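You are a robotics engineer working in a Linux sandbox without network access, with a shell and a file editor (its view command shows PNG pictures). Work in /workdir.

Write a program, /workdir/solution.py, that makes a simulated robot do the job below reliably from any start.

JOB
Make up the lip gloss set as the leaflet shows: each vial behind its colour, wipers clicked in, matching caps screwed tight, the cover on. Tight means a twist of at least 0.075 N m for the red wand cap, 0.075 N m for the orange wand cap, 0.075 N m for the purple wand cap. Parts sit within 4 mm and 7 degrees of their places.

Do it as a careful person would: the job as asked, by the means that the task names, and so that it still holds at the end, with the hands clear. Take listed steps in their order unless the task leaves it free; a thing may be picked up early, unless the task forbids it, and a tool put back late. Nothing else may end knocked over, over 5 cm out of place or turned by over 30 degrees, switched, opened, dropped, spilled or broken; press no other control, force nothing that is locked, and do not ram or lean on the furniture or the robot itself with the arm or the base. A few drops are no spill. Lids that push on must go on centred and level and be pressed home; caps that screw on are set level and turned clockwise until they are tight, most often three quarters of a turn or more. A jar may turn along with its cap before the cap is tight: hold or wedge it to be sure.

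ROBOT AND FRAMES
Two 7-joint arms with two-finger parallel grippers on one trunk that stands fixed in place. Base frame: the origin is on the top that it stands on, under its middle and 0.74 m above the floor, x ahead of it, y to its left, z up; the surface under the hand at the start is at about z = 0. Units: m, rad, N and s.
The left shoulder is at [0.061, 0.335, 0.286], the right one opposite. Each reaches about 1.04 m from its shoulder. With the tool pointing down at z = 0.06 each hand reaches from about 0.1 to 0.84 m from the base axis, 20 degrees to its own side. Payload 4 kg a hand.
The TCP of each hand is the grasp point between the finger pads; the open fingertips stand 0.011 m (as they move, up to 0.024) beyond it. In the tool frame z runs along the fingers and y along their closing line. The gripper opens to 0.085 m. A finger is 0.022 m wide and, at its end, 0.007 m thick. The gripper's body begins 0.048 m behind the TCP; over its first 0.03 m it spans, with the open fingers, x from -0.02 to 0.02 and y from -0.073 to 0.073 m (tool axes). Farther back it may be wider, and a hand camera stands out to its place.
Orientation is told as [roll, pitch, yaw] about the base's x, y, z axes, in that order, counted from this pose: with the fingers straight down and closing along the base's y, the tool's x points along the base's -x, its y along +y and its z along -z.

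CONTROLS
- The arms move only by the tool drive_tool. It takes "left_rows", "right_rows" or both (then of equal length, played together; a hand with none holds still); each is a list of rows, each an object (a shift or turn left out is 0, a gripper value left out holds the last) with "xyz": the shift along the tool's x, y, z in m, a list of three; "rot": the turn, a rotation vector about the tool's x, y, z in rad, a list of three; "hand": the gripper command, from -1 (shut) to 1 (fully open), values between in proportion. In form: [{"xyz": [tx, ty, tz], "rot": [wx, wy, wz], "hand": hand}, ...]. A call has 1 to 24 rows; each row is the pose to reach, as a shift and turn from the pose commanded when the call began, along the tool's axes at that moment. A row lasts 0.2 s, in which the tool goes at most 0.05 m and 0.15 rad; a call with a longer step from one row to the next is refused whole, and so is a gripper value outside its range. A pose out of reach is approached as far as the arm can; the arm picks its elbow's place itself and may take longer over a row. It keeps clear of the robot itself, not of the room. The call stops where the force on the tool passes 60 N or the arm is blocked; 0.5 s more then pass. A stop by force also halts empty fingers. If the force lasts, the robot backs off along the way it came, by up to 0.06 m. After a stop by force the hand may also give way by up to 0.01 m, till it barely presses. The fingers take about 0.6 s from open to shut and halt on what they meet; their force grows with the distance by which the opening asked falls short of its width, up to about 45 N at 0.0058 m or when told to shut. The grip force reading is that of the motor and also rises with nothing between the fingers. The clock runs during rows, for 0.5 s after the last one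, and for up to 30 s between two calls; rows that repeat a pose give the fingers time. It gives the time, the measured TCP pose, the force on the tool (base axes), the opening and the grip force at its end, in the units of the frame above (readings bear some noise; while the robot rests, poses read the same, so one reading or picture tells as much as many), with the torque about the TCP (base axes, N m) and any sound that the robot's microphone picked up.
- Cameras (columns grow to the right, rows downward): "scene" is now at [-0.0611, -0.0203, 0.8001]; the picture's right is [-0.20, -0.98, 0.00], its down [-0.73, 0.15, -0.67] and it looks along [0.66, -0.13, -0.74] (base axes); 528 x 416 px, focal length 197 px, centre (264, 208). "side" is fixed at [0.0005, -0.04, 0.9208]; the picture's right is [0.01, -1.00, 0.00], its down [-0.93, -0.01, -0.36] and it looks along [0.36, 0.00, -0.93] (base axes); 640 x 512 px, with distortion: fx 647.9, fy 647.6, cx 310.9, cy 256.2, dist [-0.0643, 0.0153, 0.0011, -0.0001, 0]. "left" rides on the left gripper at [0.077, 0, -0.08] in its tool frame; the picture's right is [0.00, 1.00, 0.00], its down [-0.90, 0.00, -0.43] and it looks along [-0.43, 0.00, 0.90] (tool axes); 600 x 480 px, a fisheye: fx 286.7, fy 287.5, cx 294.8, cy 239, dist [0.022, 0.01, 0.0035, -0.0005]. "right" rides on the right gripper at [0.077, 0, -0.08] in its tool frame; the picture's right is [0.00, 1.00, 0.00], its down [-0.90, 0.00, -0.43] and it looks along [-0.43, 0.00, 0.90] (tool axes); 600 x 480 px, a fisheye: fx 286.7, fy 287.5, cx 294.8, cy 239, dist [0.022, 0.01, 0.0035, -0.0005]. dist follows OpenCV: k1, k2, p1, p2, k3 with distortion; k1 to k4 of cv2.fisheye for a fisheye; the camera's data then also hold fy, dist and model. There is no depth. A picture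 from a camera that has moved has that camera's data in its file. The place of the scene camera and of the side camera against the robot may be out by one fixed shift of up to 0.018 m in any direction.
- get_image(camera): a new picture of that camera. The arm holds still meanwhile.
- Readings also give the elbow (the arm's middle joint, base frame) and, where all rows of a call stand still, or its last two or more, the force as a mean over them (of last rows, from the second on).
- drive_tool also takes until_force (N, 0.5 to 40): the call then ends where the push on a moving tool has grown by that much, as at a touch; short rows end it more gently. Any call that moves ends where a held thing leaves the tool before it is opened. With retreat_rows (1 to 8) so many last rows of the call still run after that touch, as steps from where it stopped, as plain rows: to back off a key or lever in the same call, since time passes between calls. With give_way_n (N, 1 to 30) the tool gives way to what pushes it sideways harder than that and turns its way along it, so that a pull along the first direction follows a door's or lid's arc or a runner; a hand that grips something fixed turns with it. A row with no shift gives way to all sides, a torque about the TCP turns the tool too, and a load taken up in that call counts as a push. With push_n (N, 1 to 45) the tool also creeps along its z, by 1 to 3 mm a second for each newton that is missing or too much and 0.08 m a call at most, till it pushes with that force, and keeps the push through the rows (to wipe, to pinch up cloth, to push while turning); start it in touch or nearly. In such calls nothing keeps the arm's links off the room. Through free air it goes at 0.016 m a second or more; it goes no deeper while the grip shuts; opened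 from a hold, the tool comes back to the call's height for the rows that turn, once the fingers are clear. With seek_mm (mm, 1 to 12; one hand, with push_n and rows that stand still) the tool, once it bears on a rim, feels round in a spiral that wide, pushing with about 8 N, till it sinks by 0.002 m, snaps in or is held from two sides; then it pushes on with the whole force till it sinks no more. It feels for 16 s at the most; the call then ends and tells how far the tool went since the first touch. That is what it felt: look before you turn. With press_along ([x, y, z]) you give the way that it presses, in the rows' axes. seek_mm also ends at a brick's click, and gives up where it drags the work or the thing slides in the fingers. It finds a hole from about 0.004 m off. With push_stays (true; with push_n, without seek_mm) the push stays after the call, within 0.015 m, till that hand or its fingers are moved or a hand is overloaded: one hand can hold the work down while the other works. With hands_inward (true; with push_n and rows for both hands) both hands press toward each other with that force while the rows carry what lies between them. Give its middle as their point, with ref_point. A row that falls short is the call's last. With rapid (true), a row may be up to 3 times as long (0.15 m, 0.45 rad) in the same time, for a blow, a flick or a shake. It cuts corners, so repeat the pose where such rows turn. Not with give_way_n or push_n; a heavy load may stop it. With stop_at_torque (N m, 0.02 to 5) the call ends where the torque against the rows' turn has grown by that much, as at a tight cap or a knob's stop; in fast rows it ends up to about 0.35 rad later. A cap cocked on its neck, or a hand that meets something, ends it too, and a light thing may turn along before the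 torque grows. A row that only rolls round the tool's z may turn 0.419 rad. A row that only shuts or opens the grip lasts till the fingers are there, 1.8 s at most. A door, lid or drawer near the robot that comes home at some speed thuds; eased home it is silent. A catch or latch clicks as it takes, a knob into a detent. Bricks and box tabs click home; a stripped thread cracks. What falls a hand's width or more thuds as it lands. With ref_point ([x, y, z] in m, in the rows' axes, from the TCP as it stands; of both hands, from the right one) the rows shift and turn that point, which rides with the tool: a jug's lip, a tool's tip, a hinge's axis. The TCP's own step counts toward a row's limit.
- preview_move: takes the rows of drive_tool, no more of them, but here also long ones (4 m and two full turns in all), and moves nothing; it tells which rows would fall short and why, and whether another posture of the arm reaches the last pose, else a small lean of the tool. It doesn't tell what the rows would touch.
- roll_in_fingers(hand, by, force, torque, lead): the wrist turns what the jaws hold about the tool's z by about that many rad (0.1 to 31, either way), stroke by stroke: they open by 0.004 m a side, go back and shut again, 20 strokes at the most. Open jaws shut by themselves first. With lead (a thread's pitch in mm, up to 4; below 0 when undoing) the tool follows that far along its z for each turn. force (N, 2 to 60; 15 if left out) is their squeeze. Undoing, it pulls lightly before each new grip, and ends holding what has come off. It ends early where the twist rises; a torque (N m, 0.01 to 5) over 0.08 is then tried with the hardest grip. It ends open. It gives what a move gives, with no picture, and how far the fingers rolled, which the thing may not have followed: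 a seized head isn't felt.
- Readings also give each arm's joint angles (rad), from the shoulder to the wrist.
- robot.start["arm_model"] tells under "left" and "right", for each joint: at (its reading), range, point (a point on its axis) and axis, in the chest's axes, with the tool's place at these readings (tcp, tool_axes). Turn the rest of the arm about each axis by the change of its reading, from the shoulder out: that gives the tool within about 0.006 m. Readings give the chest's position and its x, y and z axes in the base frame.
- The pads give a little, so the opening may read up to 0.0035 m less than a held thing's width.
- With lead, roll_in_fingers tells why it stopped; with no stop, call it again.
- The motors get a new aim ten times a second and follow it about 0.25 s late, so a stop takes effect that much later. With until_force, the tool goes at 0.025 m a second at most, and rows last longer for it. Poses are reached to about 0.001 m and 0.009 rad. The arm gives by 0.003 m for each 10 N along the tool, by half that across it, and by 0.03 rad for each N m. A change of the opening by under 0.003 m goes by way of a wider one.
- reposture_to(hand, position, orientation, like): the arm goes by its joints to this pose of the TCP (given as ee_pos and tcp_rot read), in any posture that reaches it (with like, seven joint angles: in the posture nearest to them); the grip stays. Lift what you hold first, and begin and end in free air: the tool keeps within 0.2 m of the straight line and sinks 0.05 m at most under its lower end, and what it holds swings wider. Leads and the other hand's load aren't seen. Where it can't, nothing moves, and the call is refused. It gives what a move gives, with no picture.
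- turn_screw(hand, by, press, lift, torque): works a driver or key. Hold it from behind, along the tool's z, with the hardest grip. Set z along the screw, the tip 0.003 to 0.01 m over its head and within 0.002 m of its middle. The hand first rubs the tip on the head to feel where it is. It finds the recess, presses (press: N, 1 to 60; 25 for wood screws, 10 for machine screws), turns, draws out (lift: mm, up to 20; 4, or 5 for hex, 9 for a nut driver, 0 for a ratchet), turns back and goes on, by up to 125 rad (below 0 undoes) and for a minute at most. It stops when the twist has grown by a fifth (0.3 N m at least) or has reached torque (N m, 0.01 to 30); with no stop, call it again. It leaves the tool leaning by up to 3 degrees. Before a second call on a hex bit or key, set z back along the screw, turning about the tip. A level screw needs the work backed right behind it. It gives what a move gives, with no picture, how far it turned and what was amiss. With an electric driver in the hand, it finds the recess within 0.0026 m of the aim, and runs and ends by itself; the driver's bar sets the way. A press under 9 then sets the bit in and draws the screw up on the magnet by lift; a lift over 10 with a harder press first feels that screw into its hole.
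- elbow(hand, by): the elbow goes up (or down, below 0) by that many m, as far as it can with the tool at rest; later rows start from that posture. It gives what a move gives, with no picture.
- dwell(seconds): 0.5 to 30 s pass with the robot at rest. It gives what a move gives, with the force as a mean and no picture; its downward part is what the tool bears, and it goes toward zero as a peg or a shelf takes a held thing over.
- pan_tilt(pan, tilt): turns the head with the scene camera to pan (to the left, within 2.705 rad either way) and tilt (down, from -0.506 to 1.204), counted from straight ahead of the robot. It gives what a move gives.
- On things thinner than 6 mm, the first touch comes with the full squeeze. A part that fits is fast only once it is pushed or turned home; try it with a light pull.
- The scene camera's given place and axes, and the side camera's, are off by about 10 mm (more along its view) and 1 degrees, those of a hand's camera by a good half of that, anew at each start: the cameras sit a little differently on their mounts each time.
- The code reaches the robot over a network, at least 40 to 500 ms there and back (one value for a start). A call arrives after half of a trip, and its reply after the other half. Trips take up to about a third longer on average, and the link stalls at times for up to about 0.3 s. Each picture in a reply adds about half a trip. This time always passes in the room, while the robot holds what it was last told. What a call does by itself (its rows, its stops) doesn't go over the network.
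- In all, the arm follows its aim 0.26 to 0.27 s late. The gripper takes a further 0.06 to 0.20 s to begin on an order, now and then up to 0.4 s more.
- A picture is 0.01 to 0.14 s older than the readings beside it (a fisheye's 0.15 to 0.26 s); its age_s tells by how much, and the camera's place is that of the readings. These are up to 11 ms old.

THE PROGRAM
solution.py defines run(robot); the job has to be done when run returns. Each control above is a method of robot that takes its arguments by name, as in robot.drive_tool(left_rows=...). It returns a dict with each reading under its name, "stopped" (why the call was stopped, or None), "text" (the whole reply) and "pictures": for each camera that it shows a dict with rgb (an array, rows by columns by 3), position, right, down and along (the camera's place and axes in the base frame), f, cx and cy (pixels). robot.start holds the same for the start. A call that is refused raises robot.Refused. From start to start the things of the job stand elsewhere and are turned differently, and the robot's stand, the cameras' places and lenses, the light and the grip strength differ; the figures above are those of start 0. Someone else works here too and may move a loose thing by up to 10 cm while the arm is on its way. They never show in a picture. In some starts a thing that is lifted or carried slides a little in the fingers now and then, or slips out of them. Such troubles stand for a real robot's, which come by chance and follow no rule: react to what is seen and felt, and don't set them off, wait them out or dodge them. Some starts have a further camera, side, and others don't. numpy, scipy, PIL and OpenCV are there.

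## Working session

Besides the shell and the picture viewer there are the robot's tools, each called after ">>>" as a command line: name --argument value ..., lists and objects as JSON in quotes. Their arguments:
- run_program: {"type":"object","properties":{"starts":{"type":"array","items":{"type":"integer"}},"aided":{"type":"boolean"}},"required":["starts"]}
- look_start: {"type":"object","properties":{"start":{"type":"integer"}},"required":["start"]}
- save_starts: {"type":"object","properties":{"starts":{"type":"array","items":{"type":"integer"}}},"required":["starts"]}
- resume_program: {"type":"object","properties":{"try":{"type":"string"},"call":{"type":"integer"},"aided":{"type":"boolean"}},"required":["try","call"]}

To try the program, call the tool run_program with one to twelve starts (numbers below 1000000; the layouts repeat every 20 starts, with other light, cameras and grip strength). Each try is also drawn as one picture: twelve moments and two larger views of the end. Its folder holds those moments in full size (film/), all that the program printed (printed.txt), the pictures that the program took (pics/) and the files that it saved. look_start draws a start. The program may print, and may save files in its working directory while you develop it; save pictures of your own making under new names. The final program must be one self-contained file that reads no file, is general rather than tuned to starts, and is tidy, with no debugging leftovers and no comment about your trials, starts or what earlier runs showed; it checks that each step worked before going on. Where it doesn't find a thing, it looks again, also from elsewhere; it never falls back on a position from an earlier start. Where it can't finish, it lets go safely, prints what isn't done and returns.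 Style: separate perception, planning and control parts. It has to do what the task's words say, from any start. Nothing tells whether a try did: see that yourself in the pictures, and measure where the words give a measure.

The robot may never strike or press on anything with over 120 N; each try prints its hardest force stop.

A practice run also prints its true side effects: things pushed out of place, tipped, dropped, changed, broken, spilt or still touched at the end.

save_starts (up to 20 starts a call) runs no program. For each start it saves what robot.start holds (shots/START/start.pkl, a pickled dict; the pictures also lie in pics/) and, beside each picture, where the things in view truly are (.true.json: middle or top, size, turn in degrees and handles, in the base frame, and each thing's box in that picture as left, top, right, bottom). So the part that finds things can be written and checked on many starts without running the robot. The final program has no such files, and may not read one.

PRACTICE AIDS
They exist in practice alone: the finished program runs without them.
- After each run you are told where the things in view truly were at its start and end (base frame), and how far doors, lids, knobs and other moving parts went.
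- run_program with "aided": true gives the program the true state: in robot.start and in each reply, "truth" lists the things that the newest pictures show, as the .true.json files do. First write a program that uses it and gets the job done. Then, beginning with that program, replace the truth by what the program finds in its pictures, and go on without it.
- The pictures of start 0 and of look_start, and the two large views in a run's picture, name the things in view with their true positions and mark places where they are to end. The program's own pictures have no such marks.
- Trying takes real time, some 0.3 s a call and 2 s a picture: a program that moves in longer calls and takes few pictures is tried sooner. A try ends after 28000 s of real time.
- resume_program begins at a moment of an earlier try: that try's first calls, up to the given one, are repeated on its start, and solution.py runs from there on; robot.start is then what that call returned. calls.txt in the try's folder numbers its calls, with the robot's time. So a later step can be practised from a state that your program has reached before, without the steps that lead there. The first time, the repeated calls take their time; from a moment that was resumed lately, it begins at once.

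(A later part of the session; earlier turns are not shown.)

```bash
cd /workdir/dev; cat p4_plan.py
```

```text
# ======================================================================================
# Planning: reach and clearance
# ======================================================================================

UPPER_ARM, FOREARM, HAND_LENGTH = 0.421, 0.3143, 0.3095
WRIST_SPAN = (0.262, 0.715)
JOINT_LIMITS = np.array([2.9, 2.1, 2.9, 2.5, 2.9, 1.95, 2.9])
SWIVELS = (0.0, 0.35, -0.35, 0.7, -0.7)
DETOUR_SPREADS = (1.0, 0.6, 1.0, 0.6, 0.3, 0.6, 2.0)
LINK_RADII = np.array([0.055, 0.055, 0.075, 0.06, 0.055, 0.055, 0.055, 0.055])
TALLEST_PART = 0.115
TRAVEL_FLOOR = 0.127
TABLE = Box(np.eye(4), (-1, -1, -1), (1, 1, 0))


def hand_boxes(opening):
    """The whole hand with its wrist and its camera, in the tool frame."""
    camera = Box(np.eye(4), (0.04, -0.025, -0.13), (0.11, 0.025, -0.062))
    return [*finger_boxes(opening), block(0.045, 0.045, -0.36, -0.078), camera]


class Solid:
    """Boxes stacked into arrays, for quick tests of distance."""

    def __init__(self, boxes):
        self.axes = np.array([box.pose[:3, :3].T for box in boxes])
        self.middles = np.array([apply(box.pose, np.add(box.low, box.high) / 2) for box in boxes])
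        self.halves = np.array([np.subtract(box.high, box.low) / 2 for box in boxes])

    def distance(self, points):
        beyond = abs(np.einsum("bij,pbj->pbi", self.axes, points[:, None] - self.middles)) - self.halves
        return length(np.maximum(beyond, 0)).min(1)

    def lowest(self, pose):
        return (apply(pose, self.middles)[:, 2] - (abs(self.axes @ pose[2, :3]) * self.halves).sum(1)).min()

    def aloft(self, pose):
        """The pose, raised as far as needed to pass over all the parts."""
        return raised(pose, max(0.0, TRAVEL_FLOOR - self.lowest(pose)))

    def gap(self, pose, other):
        """The gap, by separating axes, between this solid at a pose and another; below zero if they overlap."""
        mine, theirs = np.broadcast_arrays((self.axes @ pose[:3, :3].T)[:, None], other.axes)
        crossed = np.cross(mine[:, :, :, None], theirs[:, :, None]).reshape(*mine.shape[:2], 9, 3)
        axes = np.concatenate([mine, theirs, unit(crossed + 1e-6 * mine[:, :, :1])], 2)
        apart = abs(axes @ (other.middles - apply(pose, self.middles)[:, None])[..., None])
        apart -= abs(axes @ mine.swapaxes(2, 3)) @ self.halves[:, None, :, None]
        apart -= abs(axes @ theirs.swapaxes(2, 3)) @ other.halves[..., None]
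        return apart.max((2, 3)).min()


def roll_bend_roll(pose, sense):
    """A turn as three angles about z, y and z, with the middle one of the given sign."""
    return (np.arctan2(sense * pose[1, 2], sense * pose[0, 2]), sense * tilt(pose),
            np.arctan2(sense * pose[2, 1], -sense * pose[2, 0]))


class Reach:
    """An arm's kinematics."""

    def __init__(self, model, chest):
        self.shoulder = np.add(chest, [*model["point"][0][:2], model["point"][1][2]])
        sign = -np.sign(model["axis"][0][2])
        self.signs = np.array([-sign, 1, sign, 1, sign, 1, sign])
        self.park = tool_pose((0.31, 0.42 * sign, 0.17), -2.0 * sign)

    def bearing(self, point):
        return np.arctan2(point[1] - self.shoulder[1], point[0] - self.shoulder[0])

    def wrist(self, tool):
        return tool[:3, 3] - HAND_LENGTH * tool[:3, 2] - self.shoulder

    def posture(self, tool, swivel=0.0):
        """The joint angles for a tool pose, with the elbow swivelled from its highest place."""
        wrist = self.wrist(tool)
        bend = np.clip((wrist @ wrist - UPPER_ARM ** 2 - FOREARM ** 2) / (2 * UPPER_ARM * FOREARM), -1, 1)
        elbow = np.arccos(bend)
        lift = np.arctan2(length(wrist[:2]), wrist[2]) - np.arctan2(FOREARM * np.sin(elbow), UPPER_ARM + FOREARM * bend)
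        upper = turn(*swivel * unit(wrist)) @ turn(z=np.arctan2(wrist[1], wrist[0])) @ turn(y=lift)
        hand = inverse(upper @ turn(y=elbow)) @ tool @ turn(z=np.pi)
        return self.signs * (*roll_bend_roll(upper, np.copysign(1, -upper[2, 0])), elbow,
                             *roll_bend_roll(hand, np.copysign(1, hand[0, 2])))

    def chain(self, joints):
        """The tool pose, and points along the links that go with LINK_RADII."""
        q = self.signs * joints
        elbow = shift(*self.shoulder) @ turn(z=q[0]) @ turn(y=q[1]) @ shift(z=UPPER_ARM)
        wrist = elbow @ turn(z=q[2]) @ turn(y=q[3]) @ shift(z=FOREARM)
        tool = wrist @ turn(z=q[4]) @ turn(y=q[5]) @ turn(z=q[6] + np.pi) @ shift(z=HAND_LENGTH)
        return tool, np.r_[np.linspace(self.shoulder, elbow[:3, 3], 6)[3:5], np.linspace(elbow[:3, 3], wrist[:3, 3], 6)]

    def strain(self, tool, joints):
        """How awkward a posture is; infinite where it is out of reach."""
        span, twist = length(self.wrist(tool)), abs(joints[6])
        if not WRIST_SPAN[0] < span < WRIST_SPAN[1] or (abs(joints) > JOINT_LIMITS).any():
            return np.inf
        return 0.1 * twist + ramp(twist, 2.1, 2.9) + ramp(span, 0.278, WRIST_SPAN[0]) + ramp(span, 0.55, 0.72)


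class Space:
    """The free room around one arm with a given hand and load."""

    def __init__(self, reach, body, obstacles):
        self.reach, self.body, self.obstacles = reach, Solid(body), Solid(obstacles)

    def link_gap(self, points):
        return (self.obstacles.distance(points) - LINK_RADII).min()

    def posture(self, tool):
        """Joint angles for a pose that keep the links clear, with their strain; or None and infinity."""
        for swivel in SWIVELS:
            joints = self.reach.posture(tool, swivel)
            strain = self.reach.strain(tool, joints)
            if strain == np.inf:
                break
            if self.link_gap(self.reach.chain(joints)[1]) > 0:
                return joints, strain + abs(swivel)
        return None, np.inf

    def cost(self, tool):
        """How hard it is to bring the tool straight down to a pose; infinite where it can't be done."""
        strain = max(self.posture(tool)[1], self.posture(self.body.aloft(tool))[1])
        gap = self.body.gap(tool, self.obstacles) if strain < np.inf else 0.0
        return strain + 2 * ramp(gap, 0.005, 0) + 0.5 * ramp(gap, 0.015, 0) if gap > 0.0005 else np.inf

    def gap(self, joints):
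        tool, points = self.reach.chain(joints)
        return min(self.link_gap(points), self.body.gap(tool, self.obstacles), self.body.lowest(tool) - TALLEST_PART)

    def detours(self, start, end):
        """Lists of postures by way of which a move may succeed, the plainest first."""
        yield []
        halfway = self.body.aloft(self.reach.chain((start + end) / 2)[0])
        for tool in (*(shift(x, 0, 0.01) @ halfway for x in (0, -0.06, 0.06, -0.12, 0.12)),
                     self.body.aloft(self.reach.park)):
            joints = self.posture(tool)[0]
            if joints is not None:
                yield from ([np.r_[joints[:6], other[6]]] for other in (joints, start, end))
        chance = np.random.default_rng(0)
        for spread, count in itertools.product(np.linspace(0.03, 0.5, 300), (1, 2)):
            stops = np.linspace(start, end, count + 2)[1:-1] + spread * chance.normal(0, DETOUR_SPREADS, (count, 7))
            if (abs(stops) < JOINT_LIMITS).all():
                yield list(stops)

    def route(self, start, goal):
        """Postures that lead by straight lines in the joints to a pose, or None."""
        end = self.posture(goal)[0]
        if end is None:
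            return None
        least_gap = min(0, self.gap(start), self.gap(end)) - 0.004
        for stops in self.detours(start, end):
            way = np.concatenate([np.linspace(*leg, 14) for leg in zip([start, *stops], [*stops, end])])
            if all(self.gap(joints) > least_gap for joints in (*stops, *way)):
                return [*stops, end]
        return None


# ======================================================================================
# Planning: grips, seats and viewpoints
# ======================================================================================

@dataclass
class Grip:
    """A way to hold a thing, with so much force.  The middle of the fingertips lies at a height on the
    thing's axis, or shy of it; the hand leans from that axis and is turned about it by so many degrees."""
    width: float
    force: float
    height: float
    lean: float = 0.0
    shy: float = 0.0
    yaw: float = 0.0
    play: float = 0.015

    @property
    def opening(self):
        return self.width + self.play

    def tools(self):
        """The tool's poses in the thing's frame, with the camera on either side."""
        tool = turn(z=np.radians(self.yaw)) @ tool_pose((self.shy, 0, self.height), 0, np.radians(self.lean))
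        return [tool @ shift(z=-fingertip_reach(self.width)) @ spin for spin in spins(2 if self.lean else 1)]


GRIPS = {
    "vial": [Grip(0.022, 22, *hold) for hold in ((0.032,), (0.034, 20, -0.003), (0.037, 35, -0.004), (0.046, 45),
                                                 (0.030, 135))],
    "wiper": [Grip(0.0135, 12, *hold) for hold in ((0.007,), (0.007, 20), (0.0075, 35, 0.0015), (0.0075, 35, 0.0036),
                                                   (0.008, 45, 0.0024))] + [Grip(0.0112, 12, 0.006, 135, 0.003)],
    "cap": [Grip(0.022, 20, *hold) for hold in ((0.008,), (0.009, 20, -0.003), (0.011, 35, -0.003), (0.014, 45))],
    "cover": [Grip(0.042, 25, *hold, play=0.018) for hold in ((0.068,), (0.079, 20), (0.086, 35))],
    "stand": [Grip(0.036, 38, height, lean, shy)
              for height, lean in ((0.015, 0), (0.019, 25), (0.022, 45)) for shy in (0, 0.03)]
    + [Grip(0.061, 38, height, lean, yaw=90, play=0.011) for height, lean in ((0.02, 0), (0.027, 35))],
}


@dataclass
class Seat:
    """Where a part ends, in the stand's frame, and three heights above that place: the one where it
    enters, the one where the close fit begins, and the highest at which it may be let go.
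    It is set down with the given force."""
    pose: np.ndarray
    entry: float
    catch: float
    rest: float
    force: float = 4.0

    def holds(self, stand, pose):
        offset = inverse(stand @ self.pose) @ pose
        return length(offset[:2, 3]) < 0.003 and -0.003 < offset[2, 3] < self.rest and tilt(offset) < 0.25


OPEN_SEAT = Seat(np.eye(4), 0.004, 0.004, 0.005)


def vial_seat(socket):
    depth = STAND_TOP - SOCKET_FLOOR
    return Seat(shift(socket, 0, SOCKET_FLOOR), depth, depth, 0.004)


def wiper_seat(socket):
    depth = VIAL_HEIGHT - WIPER_SEAT
    return Seat(shift(socket, 0, SOCKET_FLOOR + WIPER_SEAT), depth, depth, 0.009)


def cap_seat(socket):
    depth = WIPER_SEAT + WIPER_HEIGHT - CAP_SEAT
    return Seat(shift(socket, 0, SOCKET_FLOOR + CAP_SEAT), depth + WAND_LENGTH, depth, CAP_RESTING - CAP_SEAT + 0.0025)


def cover_seat():
    caps_top = SOCKET_FLOOR + CAP_SEAT + CAP_HEIGHT
    return Seat(shift(z=PLINTH_TOP), caps_top - PLINTH_TOP, STAND_TOP - PLINTH_TOP, 0.004, force=10)


def equivalents(model, pose):
    """The poses in which a thing is the same as in this one; for a round thing, two have y level."""
    if model.symmetry > 4:
        pose = shift(*pose[:3, 3]) @ turn(z=np.arctan2(pose[1, 2], pose[0, 2] + 1e-6)) @ turn(y=tilt(pose))
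    return [pose @ spin for spin in spins(model.symmetry)]


def lying(model):
    """The pose of a thing that lies on its side at the origin."""
    return shift(z=model.boxes[0].high[0] + 0.005) @ turn(y=np.pi / 2)


def between_pads(held):
    """A thing's pose in the tool frame once the pads have centred it and squared it to themselves."""
    squared = shift(held[0, 3], 0, held[2, 3]) @ turn(y=np.arctan2(held[0, 2], held[2, 2]))
    return max((squared @ spin for spin in spins(4)), key=lambda pose: pose[:3, 0] @ held[:3, 0])


@dataclass
class Pick:
    cost: float
    arm: "Arm"
    grip: Grip
    tool: np.ndarray


class Planner:
    """Chooses hands, grips and viewpoints.  While one arm works, the other is parked."""

    def __init__(self, scene, arms):
        self.scene, self.arms = scene, arms
        self.spurned = []

    def space(self, arm, opening=None, load=None, ignored=()):
        leaflet = self.scene.leaflet
        obstacles = [box for thing in self.scene.known() if thing not in ignored for box in thing.boxes]
        obstacles += [TABLE, *room_boxes(leaflet.pose), *(box.grown(0.012) for box in leaflet.boxes)]
        for other in self.arms:
            if other is not arm:
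                points = other.reach.chain(other.reach.posture(other.reach.park))[1]
                obstacles += [block(0.06, 0.06, -0.06, 0.06).moved(shift(*point)) for point in points]
                obstacles += [box.grown(0.015).moved(other.reach.park) for box in hand_boxes(other.opening)]
        body = hand_boxes(arm.opening if opening is None else opening) + (arm.load_boxes if load is None else load)
        return Space(arm.reach, body, obstacles)

    @contextmanager
    def trying(self, tool):
        """Remember a tool pose as one to avoid, unless the enclosed moves succeed."""
        self.spurned.append(tool)
        yield
        self.spurned.pop()

    def distaste(self, tool):
        """A penalty for tool poses like those that have led to a setback."""
        return 1.5 * sum(length(tool[:3, 3] - other[:3, 3]) < 0.03 and length(rotation_vector(inverse(other) @ tool)) < 0.3
                         for other in self.spurned)

    def easiest(self, space, tools):
        """The cheapest of some tool poses to come down to, with its cost."""
        costs = [space.cost(tool) + self.distaste(tool) + 3 * abs(tool[2, 1]) + 4 * (1 + tool[2, 2])
                 if tool[2, 2] < -0.5 and abs(tool[2, 1]) < 0.6 else np.inf for tool in tools]
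        return min(costs), tools[np.argmin(costs)]

    def placing(self, arm, thing, held, opening, goal):
        """The cost and the tool pose of setting down a thing that is held in a given way."""
        hosts = [other for other in self.scene.seated if length(other.pose[:2, 3] - goal[:2, 3]) < 0.005]
        return self.easiest(self.space(arm, opening, [], [thing, *hosts]),
                            [pose @ inverse(held) for pose in equivalents(thing.model, goal)])

    def pick(self, thing, goal, favourite):
        """The easiest way to take up a thing so that it can be set down at a goal, or None."""
        best = Pick(np.inf, None, None, None)
        for grip, arm in itertools.product(GRIPS[thing.model.kind], self.arms):
            space = self.space(arm, grip.opening, finger_boxes(grip.width), [thing])
            for grasp in grip.tools():
                cost, tool = self.easiest(space, [pose @ grasp for pose in equivalents(thing.model, thing.pose)])
                cost += 2.5 * length(arm.reach.wrist(tool)) + 20 * abs(grip.shy) + 0.3 * (arm is not favourite)
                if cost < best.cost:
                    cost += self.placing(arm, thing, inverse(grasp), grip.opening, goal)[0]
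                if cost < best.cost:
                    best = Pick(cost, arm, grip, tool)
        return best if best.arm else None

    def overhead(self, thing, height, opening, arms, twist=0.0):
        """An arm and a pose, straight down with the fingertips at a height on a thing's axis, or None.
        The twist is the turn from the middle of the wrist's range that would suit best."""
        place = (*thing.middle[:2], height + fingertip_reach(opening))
        for arm in arms:
            space = self.space(arm, opening, [], [other for other in self.scene.known()
                                                  if length(other.middle[:2] - place[:2]) < 0.005])
            tools = {extra: tool_pose(place, arm.reach.bearing(place) + np.pi + twist + extra)
                     for extra in np.linspace(-3, 3, 13)}
            cost, extra = min((space.cost(tool) + self.distaste(tool) + 0.3 * abs(extra), extra)
                              for extra, tool in tools.items())
            if cost < np.inf:
                return arm, tools[extra]
        return None

    def viewpoint(self, arm, points, screens, cost, height=0.14):
        """The cost and the tool pose of the cheapest viewpoint that shows some points."""
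        space, middle = self.space(arm), np.mean(points, 0)
        offsets = np.linspace(-0.2, 0.2, 11)
        tools = [arm.pose] if space.body.lowest(arm.pose) > TALLEST_PART else []
        for spin in spins(12):
            above = space.body.aloft(shift(*middle[:2], height) @ spin @ TOOL_DOWN)
            tools += [shift(*offset) @ above for offset in lattice(offsets, offsets)]
        costs, best = [cost(tool) for tool in tools], (np.inf, None)
        for k in np.argsort(costs):
            if costs[k] >= best[0]:
                break
            total = costs[k] + 0.5 * space.posture(tools[k])[1] + self.distaste(tools[k])
            if total < best[0] and space.body.gap(tools[k], space.obstacles) > 0.01:
                seen = Viewpoint(arm.camera, tools[k], arm.opening, arm.load_boxes).shows(points, screens)
                total += 6 * (1 - seen.mean())
                if total < best[0] and seen.any():
                    best = total, tools[k]
        return best

    def close_view(self, arms, points, screens, views):
        """An arm and a pose that show some points from near by and from another side than the views do."""
        middle = np.mean(points, 0)

        def cost_for(arm):
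            here = arm.pose

            def cost(tool):
                camera = tool @ arm.camera.mount
                sight = middle - camera[:3, 3]
                parallax = min((length(unit(sight) - unit(middle - view.eye)) for view in views), default=1.0)
                effort = 2 * length(tool[:3, 3] - here[:3, 3]) + 0.2 * length(tool[:3, 0] - here[:3, 0])
                return 10 * length(sight) + 2 * (1 - unit(sight) @ camera[:3, 2]) + 3 * ramp(parallax, 0.6, 0) + effort
            return cost

        options = [(*self.viewpoint(arm, points, screens, cost_for(arm)), arm) for arm in arms]
        _, tool, arm = min(options, key=lambda option: option[0])
        return arm, tool

    def calibration_views(self, arm):
        """Poses that show the stand from different sides and heights, with the hand turned in between."""
        stand = self.scene.stand
        points = apply(stand.pose, rectangle(*STAND_HALF, STAND_TOP))
        for twist, aside, height in ((1.6, 0.1, 0.14), (0.8, -0.1, 0.19), (0.0, 0.0, 0.14), (-0.8, 0.1, 0.19),
                                     (-1.6, -0.1, 0.14)):
            yaw = arm.reach.bearing(stand.middle) + np.pi + twist * arm.reach.signs[6]
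            ideal = tool_pose((*stand.middle[:2], height), yaw) @ shift(-0.02, aside)
            tool = self.viewpoint(arm, points, self.scene.screens(stand), height=height, cost=lambda tool: (
                15 * length(tool[:3, 3] - ideal[:3, 3]) + 2 * length(tool[:3, 0] - ideal[:3, 0])))[1]
            if tool is not None:
                yield tool

    def workable(self, stand, most_cost=1.0):
        """Whether both hands can come straight down over all the sockets of a stand at this pose."""
        ignored = [self.scene.stand, *self.scene.seated]
        for arm in self.arms:
            space = self.space(arm, 0.034, [], ignored)
            for socket, height in itertools.product(SOCKETS[::2], (0.11, 0.2)):
                place = apply(stand, (socket, 0, height))
                yaws = arm.reach.bearing(place) + np.pi + np.array([-1, 0, 1])
                if length(place[:2]) < 0.15 or min(space.cost(tool_pose(place, yaw)) for yaw in yaws) > most_cost:
                    return False
        return True

    def free_places(self, thing, attitude):
        """Poses on the bare table for a thing, given by its pose at the origin, the nearest first."""
        body, obstacles = Solid(thing.model.boxes), self.space(self.arms[0], ignored=[thing, *self.scene.seated]).obstacles
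        places = lattice(np.arange(0.16, 0.45, 0.02), np.arange(-0.3, 0.31, 0.02), np.radians([0, 30, -30, 60, -60, 90]))
        for x, y, yaw in sorted(places, key=lambda p: length(p[:2] - thing.middle[:2]) + 0.03 * abs(p[2])):
            pose = shift(x, y) @ turn(z=yaw) @ attitude
            if all(body.gap(shift(*step) @ pose, obstacles) > 0 for step in circle(0.025, 0.004, 6)):
                yield pose
```

```bash
cd /workdir/dev; cat p5_ctrl.py
```

```text
# ======================================================================================
# Control
# ======================================================================================

ARM_GIVE = np.array([0.00015, 0.00015, 0.00035])
TIGHT_TWIST = 0.11
TIGHTENING_GRIP = 21


class Setback(Exception):
    """A step did not go as planned; the job looks again and tries once more."""


class Link:
    """Calls the robot, keeps its newest readings and counts the snaps that it has heard."""

    def __init__(self, robot):
        self.robot = robot
        self.readings = dict(robot.start)
        self.snaps = 0

    def call(self, control, **arguments):
        try:
            reply = getattr(self.robot, control)(**arguments)
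        except self.robot.Refused as refusal:
            raise Setback(f"{control} was refused: {refusal}") from refusal
        if "clock" in reply:
            self.readings = {**self.readings, **reply}
        self.snaps += "snap" in reply["text"]
        return reply


def paced(start, goal, step):
    """One pose for each row on the straight way to a goal, easing in and out."""
    way, turned = goal[:3, 3] - start[:3, 3], rotation_vector(inverse(start) @ goal)
    steps = max(length(way) / step, length(turned) / 0.1, 0.1)
    count = int(np.ceil(steps + min(2.0, steps)))
    speeds = np.minimum(np.minimum(np.arange(1, count + 1), np.arange(count, 0, -1)), 3)
    return [shift(*share * way) @ start @ turn(*share * turned) for share in np.cumsum(speeds) / speeds.sum()]


@dataclass
class Load:
    """A held thing, its pose in the tool frame, and the pose that it was taken from."""
    thing: Thing
    pose: np.ndarray
    grip: Grip
    origin: np.ndarray


class Arm:
    """One arm with its gripper and its camera."""

    def __init__(self, link, side):
        start = link.robot.start
        self.link, self.side = link, side
        self.reach = Reach(start["arm_model"][side], start["chest position"])
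        self.camera = HandCamera(start["pictures"][side])
        self.aim = self.pose
        self.load = None
        self.grip_stiffness = 4500.0

    def reading(self, name):
        return self.link.readings[f"{self.side}_{name}"]

    @property
    def pose(self):
        return tool_pose(self.reading("ee_pos"), *self.reading("tcp_rot")[::-1])

    @property
    def unloaded_pose(self):
        """Where the tool would be if the arm did not give way to the force on it."""
        push = self.reading("force") @ self.pose[:3, :3]
        return self.pose @ shift(*(-ARM_GIVE * push * (abs(push) > 2)))

    @property
    def joints(self):
        return np.array(self.reading("joint angles"))

    @property
    def opening(self):
        return self.reading("gripper_width")

    @property
    def load_boxes(self):
        return [box.moved(self.load.pose) for box in self.load.thing.model.boxes] if self.load else []

    def is_at(self, pose):
        offset = inverse(self.pose) @ pose
        return length(offset[:3, 3]) < 0.004 and length(rotation_vector(offset)) < 0.05

    def look(self):
        picture = self.link.call("get_image", camera=self.side)["pictures"][self.side]
        return View(self.camera, picture["rgb"], self.pose, self.opening, self.load_boxes)

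    def grips(self, width):
        """Whether the fingers have halted on something of this width."""
        return self.reading("gripper_force") > 2 and -0.003 < self.opening - width < 0.004

    def check_load(self, since):
        """Raise a setback if the load has slipped out since the tool was at an earlier pose."""
        if self.load and not self.grips(self.load.grip.width):
            thing, self.load = self.load.thing, None
            thing.last_place = (since[:3, 3] + self.pose[:3, 3]) / 2
            raise Setback(f"the {thing.name} slipped out of the fingers")

    def reposture(self, joints, tool=None):
        """Go by a straight line in the joints to a posture, or to a pose in the posture nearest to it."""
        since, tool = self.pose, self.reach.chain(joints)[0] if tool is None else tool
        stopped = self.link.call("reposture_to", hand=self.side, position=tool[:3, 3].tolist(),
                                 orientation=tool_angles(tool)[::-1].tolist(), like=joints.tolist())["stopped"]
        self.aim = self.pose
        self.check_load(since)
        if stopped:
            raise Setback(f"the {self.side} arm was stopped: {stopped}")

    def drive(self, poses, opening=None, **options):
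        """Play one row for each pose.  Returns why the rows were stopped, or None."""
        hand = {} if opening is None else {"hand": float(2 * opening / FULL_OPENING - 1)}
        for first in range(0, len(poses), 24):
            since, part = self.pose, poses[first:first + 24]
            steps = [inverse(self.aim) @ pose for pose in part]
            rows = [{"xyz": step[:3, 3].tolist(), "rot": rotation_vector(step).tolist(), **hand} for step in steps]
            reply = self.link.call("drive_tool", **{f"{self.side}_rows": rows}, **options)
            stopped = reply["stopped"] or ("out of reach" if "out of reach" in reply["text"] else None)
            self.aim = self.unloaded_pose if stopped or "push_n" in options else part[-1]
            self.check_load(since)
            if stopped:
                return stopped
        return None

    def set_opening(self, opening):
        self.drive([self.aim], opening)

    def glide(self, goal, step=0.02, **options):
        """Go straight to a pose through free air."""
        stopped = self.drive(paced(self.aim, goal, step) + [goal], **options)
        if stopped:
            raise Setback(f"the {self.side} arm was stopped: {stopped}")

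    def descend(self, goal):
        """Go straight to a pose among the parts, ready to stop at a touch."""
        self.glide(goal, 0.005, until_force=4)

    def feel(self, goal, force=4, step=0.0015):
        """Creep toward a pose until the tool is pushed back.  Returns whether it was."""
        return self.drive(paced(self.aim, goal, step), until_force=force) is not None

    def settle(self, goal, point=(0, 0, 0), tolerance=0.0004):
        """Correct in free air until a point that rides with the tool is where the goal puts it."""
        for _ in range(4):
            miss = apply(goal, point) - apply(self.pose, point)
            turned = length(rotation_vector(inverse(self.pose) @ goal))
            if length(miss[:2]) < tolerance and abs(miss[2]) < 0.001 and turned < 0.01:
                break
            self.aim = shift(*-miss) @ goal if turned < 0.01 else self.pose
            self.drive([goal] * 2)

    def grope(self):
        """With the load on a rim, feel round in a spiral until it sinks."""
        self.drive([self.aim] * 2, push_n=6, seek_mm=5, press_along=(-UP @ self.aim[:3, :3]).tolist())

    def squeeze(self, width, force):
        """Shut the fingers on a thing with about the given force, learning how hard this gripper grips.
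        Returns whether they hold it."""
        for _ in range(2):
            asked = max(0.0, width - force / self.grip_stiffness)
            self.set_opening(asked)
            if not self.grips(width):
                return False
            felt = self.reading("gripper_force")
            self.grip_stiffness = np.clip(felt / max(self.opening - asked, 0.001), 1500, 9000)
            if abs(felt - force) < 0.2 * force:
                break
        return True

    def grasp(self, thing, grip):
        if not self.squeeze(grip.width, grip.force):
            self.set_opening(grip.opening)
            raise Setback(f"the fingers missed the {thing.name}")
        self.load = Load(thing, between_pads(inverse(self.pose) @ thing.pose), grip, thing.pose)

    def release(self):
        opening, self.load = self.load.grip.opening, None
        self.set_opening(opening - 0.004)

    def twist(self, count):
        """The mean of so many readings of the torque against a clockwise turn."""
        return np.mean([self.link.call("dwell", seconds=0.5)[f"{self.side}_ft_torque"][2] for _ in range(count)])

    def spin(self, angle):
        """Spin a cap along its thread until it binds or comes off.  Returns by how much it was turned."""
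        reply = self.link.call("roll_in_fingers", hand=self.side, by=float(angle), force=15.0, torque=0.1,
                               lead=float(np.copysign(2.0, angle)))
        self.aim = self.pose
        return reply["fingers rolled"]

    def tighten(self, width):
        """Turn a cap on in small steps, bearing down so that the stand stays put.  The grip slips
        before the thread is harmed.  Returns whether the cap is tight."""
        if self.squeeze(width, TIGHTENING_GRIP):
            for _ in range(16):
                self.drive([self.aim @ turn(z=0.022)] * 2, push_n=8)
                if self.reading("ft_torque")[2] > 0.8 * TIGHT_TWIST and self.twist(6) > TIGHT_TWIST:
                    return True
        return False
```

```bash
cd /workdir/dev; cat p6_job.py; cat dbg.py mk.sh sm.sh
```

```text
# ======================================================================================
# The job
# ======================================================================================

ATTEMPTS = 6
SWEEP = ((0.33, 0.36, 3.1), (0.30, 0.20, 2.9), (0.27, 0.04, 2.6), (0.25, 0.04, 1.6), (0.31, 0.20, 1.6))
SEARCH_SPOTS = lattice(np.arange(0.10, 0.63, 0.13), np.arange(-0.52, 0.66, 0.13), [0.02])
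HOVER = 0.014
PRESS_OPENING = 0.004
SCREW_OPENING = 0.032


class Worker:
    """Moves the arms about, looks at things, takes them up and sets them down."""

    def __init__(self, robot):
        self.link = Link(robot)
        self.arms = [Arm(self.link, side) for side in SIDES]
        self.scene = Scene()
        self.planner = Planner(self.scene, self.arms)
        self.active = self.arms[0]

    def unfold(self):
        """Draw the hands back and down, out from under the shelf, and park them."""
        for arm in self.arms:
            x, y = arm.pose[:2, 3]
            arm.reposture(arm.joints, frame((min(x, 0.30), y, 0.18), arm.pose[:3, :3]))
            arm.reposture(arm.reach.posture(arm.reach.park))

    def move(self, arm, goal):
        """Rise above the parts and cross over to above a pose."""
        space = self.planner.space(arm)
        if not arm.is_at(space.body.aloft(arm.pose)):
            arm.glide(space.body.aloft(arm.aim))
        if not arm.is_at(space.body.aloft(goal)):
            route = space.route(arm.joints, space.body.aloft(goal))
            if route is None:
                raise Setback(f"the {arm.side} arm has no clear way")
            for joints in route:
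                arm.reposture(joints)

    def travel(self, arm, goal):
        if arm is not self.active:
            self.move(self.active, self.active.reach.park)
            self.active = arm
        with self.planner.trying(goal):
            self.move(arm, goal)

    def free_arms(self):
        """The arms that may be sent to look, the active one first."""
        return [self.active] + [arm for arm in self.arms if arm is not self.active and not self.active.load]

    def look_at(self, points, screens, views, arms):
        arm, tool = self.planner.close_view(arms, points, screens, views)
        if tool is None:
            return []
        self.travel(arm, tool)
        return [arm.look()]

    def sweep(self, arm):
        """Pictures of an arm's half of the table."""
        views, side = [], np.sign(arm.reach.shoulder[1])
        for tool in [arm.reach.park] + [tool_pose((x, side * y, 0.18), side * yaw) for x, y, yaw in SWEEP]:
            self.travel(arm, tool)
            views.append(arm.look())
        return views

    def calibrate(self, arm):
        """Learn a hand camera's mount, and the stand's pose, from pictures of the stand."""
        stand, fits = self.scene.stand, []
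        for tool in self.planner.calibration_views(arm):
            self.travel(arm, tool)
            fits.append(sight_stand(stand.model, arm.look(), stand.middle))
        sound = [fit for fit in fits if fit.support > stand.model.least_support]
        pose = calibrate_mount(arm.camera, stand.model.standing, sound) if len(sound) >= 4 else None
        if pose is None:
            if sound:
                self.scene.put(stand, on_table(sound[-1].pose))
            raise Setback(f"the {arm.side} camera's pictures of the stand disagree")
        self.scene.put(stand, pose, [fit.edges[0].view for fit in sound])
        return list(stand.views)

    def seek(self, thing):
        """Search the table for a lost thing, outward from where it was last known to be."""
        views, spots = [], list(SEARCH_SPOTS)
        while spots:
            here = self.active.pose[:3, 3]
            spot = spots.pop(np.argmin([length(s - thing.last_place) + 0.4 * length(s - here) for s in spots]))
            near = [view for view in views if length(view.eye - spot) < 0.27 and view.shows([spot])[0]]
            if len(near) < 3:
                views += self.look_at([spot], (), near, self.free_arms())
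                if len(views) > 1 and self.scene.locate(thing, nearest_views(views, spot, count=5)):
                    return
        raise Setback(f"the {thing.name} is nowhere to be seen")

    def inspect(self, thing):
        """Measure a thing's pose from close by, and catch up with changes around it."""
        for _ in range(4):
            if thing.pose is None:
                self.seek(thing)
            expected, views = thing.middle, []
            points = apply(thing.pose, thing.model.landmarks)
            for k in range(2 if tilt(thing.pose) < 0.1 else 3):
                views += self.look_at(points, self.scene.screens(thing), views, self.free_arms()[:1 if k else 2])
            if not self.scene.track(thing, views):
                self.scene.lose(thing)
            elif length(thing.middle - expected) < 0.03:
                return
        raise Setback(f"the {thing.name} could not be measured")

    def take(self, thing, pick):
        arm = pick.arm
        self.travel(arm, pick.tool)
        with self.planner.trying(pick.tool):
            arm.set_opening(pick.grip.opening)
            depth = max(box.corners()[:, 2].max() for box in thing.boxes) - Solid(finger_boxes(arm.opening)).lowest(pick.tool)
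            arm.descend(raised(pick.tool, depth + HOVER))
        planned = thing.pose
        if not self.scene.confirm(thing, arm.look()):
            raise Setback(f"the {thing.name} is no longer where it was")
        tool = shift(*thing.middle - apply(planned, thing.model.standing.middle)) @ pick.tool
        with self.planner.trying(pick.tool):
            arm.descend(tool)
            arm.settle(tool, tolerance=0.0007)
            arm.grasp(thing, pick.grip)
        self.scene.lose(thing)
        arm.glide(raised(arm.aim, 0.02), 0.006)

    def placing(self, arm, goal):
        load = arm.load
        cost, tool = self.planner.placing(arm, load.thing, load.pose, load.grip.opening, goal)
        if cost == np.inf:
            raise Setback(f"the {arm.side} hand can't bring the {load.thing.name} to its place")
        return tool

    def measure_load(self, arm, view):
        fit = refine_held(arm.load.thing.model, view.tool @ arm.load.pose, view.unloaded())
        if fit.support > 0.4:
            arm.load.pose = inverse(view.tool) @ fit.pose

    def lower(self, arm, goal, seat):
        """Lower the load to a pose, lining it up anew just before it enters and before the close fit begins.
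        Where it lands on a rim, feel for the way in.  Returns whether it has come to rest at the pose."""
        tool, foot = goal @ inverse(arm.load.pose), arm.load.pose[:3, 3]
        stages = sorted({seat.entry, seat.catch}, reverse=True)
        for height in stages:
            if arm.feel(raised(tool, height + 0.004), step=0.004):
                break
            arm.settle(raised(tool, height + 0.004), foot)
        else:
            if not arm.feel(raised(tool, -0.008), seat.force):
                return False
        for _ in stages:
            if arm.pose[2, 3] > tool[2, 3] + seat.rest:
                arm.grope()
        return arm.pose[2, 3] < tool[2, 3] + seat.rest

    def let_go(self, arm, pose):
        self.scene.put(arm.load.thing, pose)
        arm.release()

    def set_down(self, arm, goal):
        """Lower the load until it rests at a pose away from the stand, and let go."""
        tool = self.placing(arm, goal)
        self.travel(arm, tool)
        self.lower(arm, tool @ arm.load.pose, OPEN_SEAT)
        self.let_go(arm, arm.pose @ arm.load.pose)

    def hover(self, arm, seat):
        """Hold the load just over a seat, having seen that the stand is still there.
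        Returns the load's pose in the seat, turned as it is held."""
        stand = self.scene.stand
        for _ in range(3):
            tool = self.placing(arm, raised(stand.pose @ seat.pose, seat.rest))
            self.travel(arm, tool)
            if not arm.feel(raised(tool, seat.entry + HOVER - seat.rest), step=0.005):
                view = arm.look()
                self.measure_load(arm, view)
                if self.scene.confirm(stand, view.unloaded() if arm.load.thing is self.scene.cover else view):
                    held = arm.pose @ arm.load.pose
                    return max(equivalents(arm.load.thing.model, stand.pose @ seat.pose),
                               key=lambda pose: pose[:3, 0] @ held[:3, 0])
            self.inspect(stand)
        raise Setback("the stand is not where it was")

    def insert(self, arm, seat):
        for _ in range(3):
            goal = self.hover(arm, seat)
            if self.lower(arm, goal, seat):
                self.let_go(arm, raised(goal, (arm.pose @ arm.load.pose)[2, 3] - goal[2, 3]))
                return
        raise Setback(f"the {arm.load.thing.name} does not go in")

    def put_back(self):
        """Return whatever is held to where it was taken from."""
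        for arm in self.arms:
            if arm.load:
                self.set_down(arm, arm.load.origin)

    def reach_onto(self, thing, height, opening, arms, twist=0.0):
        """Bring an empty hand straight over a seated thing.  Returns the arm and the tool pose at
        which the fingertips are at the given height."""
        choice = self.planner.overhead(thing, height, opening, arms, twist)
        if choice is None:
            raise Setback(f"no hand can come down on the {thing.name}")
        arm, tool = choice
        self.travel(arm, tool)
        arm.set_opening(opening)
        arm.descend(raised(tool, 0.025))
        if not self.scene.confirm(self.scene.stand, arm.look()):
            raise Setback("the stand is no longer where it was")
        return arm, tool


class Job(Worker):
    """The steps of the job.  Each looks first, does what is still to do, and checks the result."""

    def __init__(self, robot):
        super().__init__(robot)
        self.views = []
        self.sockets = {}

    def steps(self):
        yield "unfold the arms", self.unfold
        yield "survey the table", self.survey
        for arm in self.arms[::-1]:
            yield f"calibrate the {arm.side} camera", lambda arm=arm: self.views.extend(self.calibrate(arm))
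        yield "find the parts", lambda: self.scene.locate_all(self.views)
        yield "bring the stand within reach", self.prepare_stand
        yield "read the stand's labels", self.read_stand
        for step, words in ((self.fit_vial, "stand the {} vial behind its colour"),
                            (self.fit_wiper, "click a wiper into the {} vial"), (self.fit_cap, "screw the {} cap tight")):
            for colour in COLOURS:
                yield words.format(colour), partial(step, colour)
        yield "put the cover on", self.fit_cover

    def attempt(self, step):
        for remaining in reversed(range(ATTEMPTS)):
            try:
                self.put_back()
                return step()
            except Setback as setback:
                if not remaining:
                    raise
                print(f"Trying again: {setback}")

    def survey(self):
        """Get a first idea of where the leaflet and the stand are."""
        scene = self.scene
        self.views = [view for arm in self.arms for view in self.sweep(arm)]
        scene.leaflet.pose = mark_guesses(scene.leaflet.model, self.views)[0]
        fit = max((sight_stand(scene.stand.model, view) for view in self.views), key=lambda fit: fit.support)
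        if fit.support < scene.stand.model.least_support:
            raise Setback("the stand is nowhere to be seen")
        scene.put(scene.stand, on_table(fit.pose))

    def make_stand_workable(self):
        """Move the stand, no farther than needed, if the hands can't work on it where it is."""
        stand = self.scene.stand
        if self.planner.workable(stand.pose, most_cost=3.0):
            return False
        self.inspect(stand)
        places = self.planner.free_places(stand, turn(z=heading(stand.pose)))
        self.relocate(stand, filter(self.planner.workable, places))
        return True

    def relocate(self, thing, places):
        for place in itertools.islice(places, 12):
            pick = self.planner.pick(thing, place, self.active)
            if pick:
                self.take(thing, pick)
                self.set_down(pick.arm, place)
                self.inspect(thing)
                return
        raise Setback(f"no hand can take hold of the {thing.name}")

    def prepare_stand(self):
        if self.make_stand_workable():
            self.views = [view for arm in self.arms[::-1] for view in self.calibrate(arm)]

    def read_stand(self):
        """Tell the stand's front from its back, and note which socket lies behind which colour."""
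        stand, views = self.scene.stand, list(self.scene.stand.views)
        screens = self.scene.screens(stand)
        for spin in 2 * spins(2):
            for _ in range(2):
                clarity, colours = read_labels(stand.pose, views, screens)
                if clarity > 0.12:
                    self.sockets = dict(zip(colours, SOCKETS))
                    return
                stand.turn_round()
            labels = apply(stand.pose @ spin, lattice(SOCKETS, [-STAND_HALF[1] - 0.001], [LABEL_LEVEL]))
            eaves = block(*np.add(STAND_HALF, 0.005), STAND_TOP, STAND_TOP + 0.001).moved(stand.pose)
            views += self.look_at(labels, [eaves, *screens], views[-1:], self.free_arms())
        self.inspect(stand)
        raise Setback("the stand's labels can't be read")

    def install(self, part, seat):
        """Bring a part to its seat, unless it is seen there already."""
        stand = self.scene.stand
        if stand.pose is None:
            self.inspect(stand)
        self.inspect(part)
        if not seat.holds(stand.pose, part.pose):
            pick = self.planner.pick(part, raised(stand.pose @ seat.pose, seat.rest), self.active)
            if pick is None:
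                if not self.make_stand_workable():
                    self.relocate(part, self.planner.free_places(part, lying(part.model)))
                raise Setback(f"the {part.name} could not be brought to its place in one move")
            self.take(part, pick)
            self.insert(pick.arm, seat)
            self.inspect(part)
        if not seat.holds(stand.pose, part.pose):
            raise Setback(f"the {part.name} is not in its place")
        self.scene.seat(part)

    def fit_vial(self, colour):
        self.install(self.scene.vials[colour], vial_seat(self.sockets[colour]))

    def fit_wiper(self, colour):
        wiper, seat, snaps = self.scene.wipers[colour], wiper_seat(self.sockets[colour]), self.link.snaps
        self.install(wiper, seat)
        arm, tool = self.reach_onto(wiper, seat.pose[2, 3] + WIPER_HEIGHT, PRESS_OPENING, self.free_arms())
        for force in (8, 16, 24):
            arm.feel(raised(tool, -0.012), force)
            home = abs(arm.pose[2, 3] - tool[2, 3]) < 0.0013
            if home and self.link.snaps > snaps:
                break
        arm.set_opening(SCREW_OPENING)
        if not home:
            raise Setback(f"the {colour} vial's wiper has not clicked in")
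        wiper.pose = shift(*wiper.pose[:2, 3], seat.pose[2, 3])
        self.scene.seat(wiper)

    def fit_cap(self, colour):
        cap, seat = self.scene.caps[colour], cap_seat(self.sockets[colour])
        self.install(cap, seat)
        arm, tool = self.reach_onto(cap, seat.pose[2, 3] + 0.019, SCREW_OPENING, self.arms[::-1], twist=1.0)
        arm.descend(tool)
        arm.settle(tool, tolerance=0.0007)
        turned = arm.spin(16.0)
        askew = cap.pose[2, 3] - turned / (2 * np.pi) * THREAD_PITCH > seat.pose[2, 3] + 0.002
        if askew:
            arm.spin(-turned - 2.0)
        tight = not askew and arm.tighten(2 * CAP_RADIUS)
        arm.set_opening(SCREW_OPENING)
        self.inspect(cap)
        if not tight or abs(cap.pose[2, 3] - seat.pose[2, 3]) > 0.002:
            raise Setback(f"the {colour} cap is not screwed down tight")
        self.scene.seat(cap)

    def fit_cover(self):
        self.install(self.scene.cover, cover_seat())

    def withdraw(self):
        """Put back what is held and park the hand; failing that, set it down on the spot and rise."""
        try:
            self.attempt(lambda: self.move(self.active, self.active.reach.park))
        except Setback:
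            with suppress(Setback):
                if self.active.load:
                    self.active.feel(raised(self.active.aim, -self.active.aim[2, 3]), step=0.004)
                    self.active.release()
                self.active.glide(self.planner.space(self.active).body.aloft(self.active.aim))


def run(robot):
    job = Job(robot)
    steps = list(job.steps())
    try:
        while steps:
            job.attempt(steps[0][1])
            steps.pop(0)
        print("The set is made up.")
    except Setback as setback:
        print(f"Stopped, as {setback}.  Still to do: {'; '.join(words for words, _ in steps)}.")
    finally:
        job.withdraw()

# ---- development only ----
import pickle as _pk, sys as _sys, traceback as _tb, time as _time
_LOG=[]; _F=open('trace.txt','w'); _STATE={'T':{}}
np.set_printoptions(linewidth=200,suppress=True,precision=2)
def note(*a): print(*a,file=_F); _F.flush()
def ps(P): return '%s %s'%(np.round(P[:3,3]*1e3,1),np.round(np.degrees(Rotation.from_matrix(P[:3,:3]).as_euler('xyz')),1))
_call=Link.call
def _logged(self,control,**a):
    _STATE['n']=_STATE.get('n',0)+1
    who='>'.join(f.name for f in _tb.extract_stack()[:-1] if f.filename.endswith('solution.py') and f.name not in('run','drive','attempt','travel','install') and not f.name.startswith(('<','_')))
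    try: r=_call(self,control,**a)
    except Exception as e: note('#%d'%_STATE['n'],who,control,'EXC',e); raise
    if r.get('truth'): _STATE['truth']=r['truth']
    opt={k:(round(v,3) if isinstance(v,float) else v) for k,v in a.items() if not k.endswith('rows') and k not in('like','position','orientation','hand','seconds')}
    if 'clock' in r:
        extra=[x for x in r['text'].split('\n') if not x.startswith(('left_','right_','chest','head','clock','truth')) and 'joints allow' not in x and 'stops so far' not in x]
        for h in SIDES:
            if a.get('hand')==h or h+'_rows' in a or (control=='dwell' and h==_STATE.get('h')):
                _STATE['h']=h
                note('#%d'%_STATE['n'],'t=%.0f'%r['clock'],who,opt or '',h[0].upper(),np.array(r[h+'_ee_pos'])*1e3,r[h+'_tcp_rot'],'F',r[h+'_force'],'T',r[h+'_ft_torque'],'w %.1f'%(r[h+'_gripper_width']*1e3),r[h+'_gripper_force'],'q',np.round(r[h+'_joint angles'],1),'|',' / '.join(extra))
    else: note('#%d'%_STATE['n'],who,'PIC',len(_LOG))
    _STATE['who']=who
    return r
Link.call=_logged
_look0=Arm.look
def _look(self,*a,**k):
    v=_look0(self,*a,**k); v.index=len(_LOG); J=_STATE.get('job')
    _LOG.append(dict(side=self.side,png=cv2.imencode('.png',np.clip(v.rgb/v.camera.gain+.5,0,255).astype(np.uint8))[1],tool=v.tool,opening=v.opening,cam=v.camera.__dict__,truth=_STATE.get('truth'),who=_STATE['who'],call=_STATE['n'],
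        load=[(b.pose,b.low,b.high) for b in v.load],held=self.load and (self.load.thing.name,self.load.pose),scene=J and [(t.name,t.pose) for t in J.scene.known()]))
    return v
Arm.look=_look
_NAMES={'stand':'gloss stand','leaflet':'gloss set leaflet','cover':'clear cover','wiper':'white wiper'}
_OFF={'vial':(0,0,.035),'cap':(0,0,-.0097),'wiper':(0,0,.0075),'cover':(0,0,.049),'stand':(0,0,.015),'leaflet':(.0965,0,.133),'board':(0,0,0)}
def _err(thing,pose):
    n=_NAMES.get(thing.name,thing.name.replace(' cap',' wand cap') if 'cap' in thing.name else thing.name.replace(' vial',' gloss vial'))
    L=[t for t in _STATE.get('truth') or [] if t['name']==n]; c=apply(pose,_OFF[thing.model.kind])
    if not L: return ''
    t=min(L,key=lambda t:length(c-t['centre'])); return 'ERR %s yaw %s tilt %s'%(np.round((c-t['centre'])*1e3,1),t['yaw'],t['tilt'])
_search=search
def search(*a,**k):
    t=_time.process_time(); f=_search(*a,**k); _STATE['fit']='sup %.2f'%f.support if f else 'none'; _STATE['fit']+=' %.1fs'%(_time.process_time()-t); return f
_locate=Scene.locate
def _loc(self,thing,views,*a,**k):
    r=_locate(self,thing,views,*a,**k); note('  LOC',thing.name,[v.index for v in views][:6],r,_STATE['fit'],*((ps(thing.pose),_err(thing,thing.pose)) if r else ())); return r
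Scene.locate=_loc
_confirm=Scene.confirm
def _conf(self,thing,view):
    f=fit_shape(thing.model.shape(thing.pose),thing.pose,[view],freedom(0.0003,0.0003,spin=0.003),self.screens(thing),2)
    r=_confirm(self,thing,view); note('  CONF',thing.name,r,'sup %.2f/%d'%(f.support,len(f.hits[0])),ps(thing.pose),_err(thing,thing.pose)); return r
Scene.confirm=_conf
_rh=refine_held
def refine_held(model,guess,view):
    f=_rh(model,guess,view); th=[a.load.thing for a in _STATE['job'].arms if a.load][0]
    note('  HELD',th.name,'sup %.2f/%d'%(f.support,len(f.hits[0])),'moved',ps(inverse(guess)@f.pose),_err(th,f.pose)); return f
refine_held=refine_held
_sb=Setback.__init__
def _sbi(self,*a): note('  SETBACK',*a); _sb(self,*a)
Setback.__init__=_sbi
_ji=Job.__init__
def _jinit(self,robot): _ji(self,robot); _STATE['job']=self
Job.__init__=_jinit
_run=run
def run(robot):
    _STATE['truth']=robot.start.get('truth'); t=_time.time()
    try: _run(robot)
    except BaseException: note(_tb.format_exc()); raise
    finally: _pk.dump(_LOG,open('log.pkl','wb')); note('END real %.0f cpu %.0f'%(_time.time()-t,_time.process_time()))
#!/bin/bash
# mk.sh            -> final solution.py ; mk.sh dbg [exp.py] -> with tracing
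cd /workdir/dev
if [ "$1" = dbg ]; then cat p[0-9]_*.py $2 dbg.py > ../solution.py; else cat p[0-9]_*.py > ../solution.py; fi
python3 -m py_compile ../solution.py && rm -rf ../__pycache__
#!/bin/bash
# sm.sh run -> short summary of each try
for d in /workdir/runs/$(printf %03d $1)_start*; do echo "== ${d##*_} calls $(wc -l < $d/calls.txt) t=$(tail -1 $d/calls.txt | cut -d' ' -f2) gropes $(grep -c grope $d/trace.txt 2>/dev/null) $(grep END $d/trace.txt 2>/dev/null)"; cut -c1-200 $d/printed.txt | uniq -c | tail -${2:-8}; done
```

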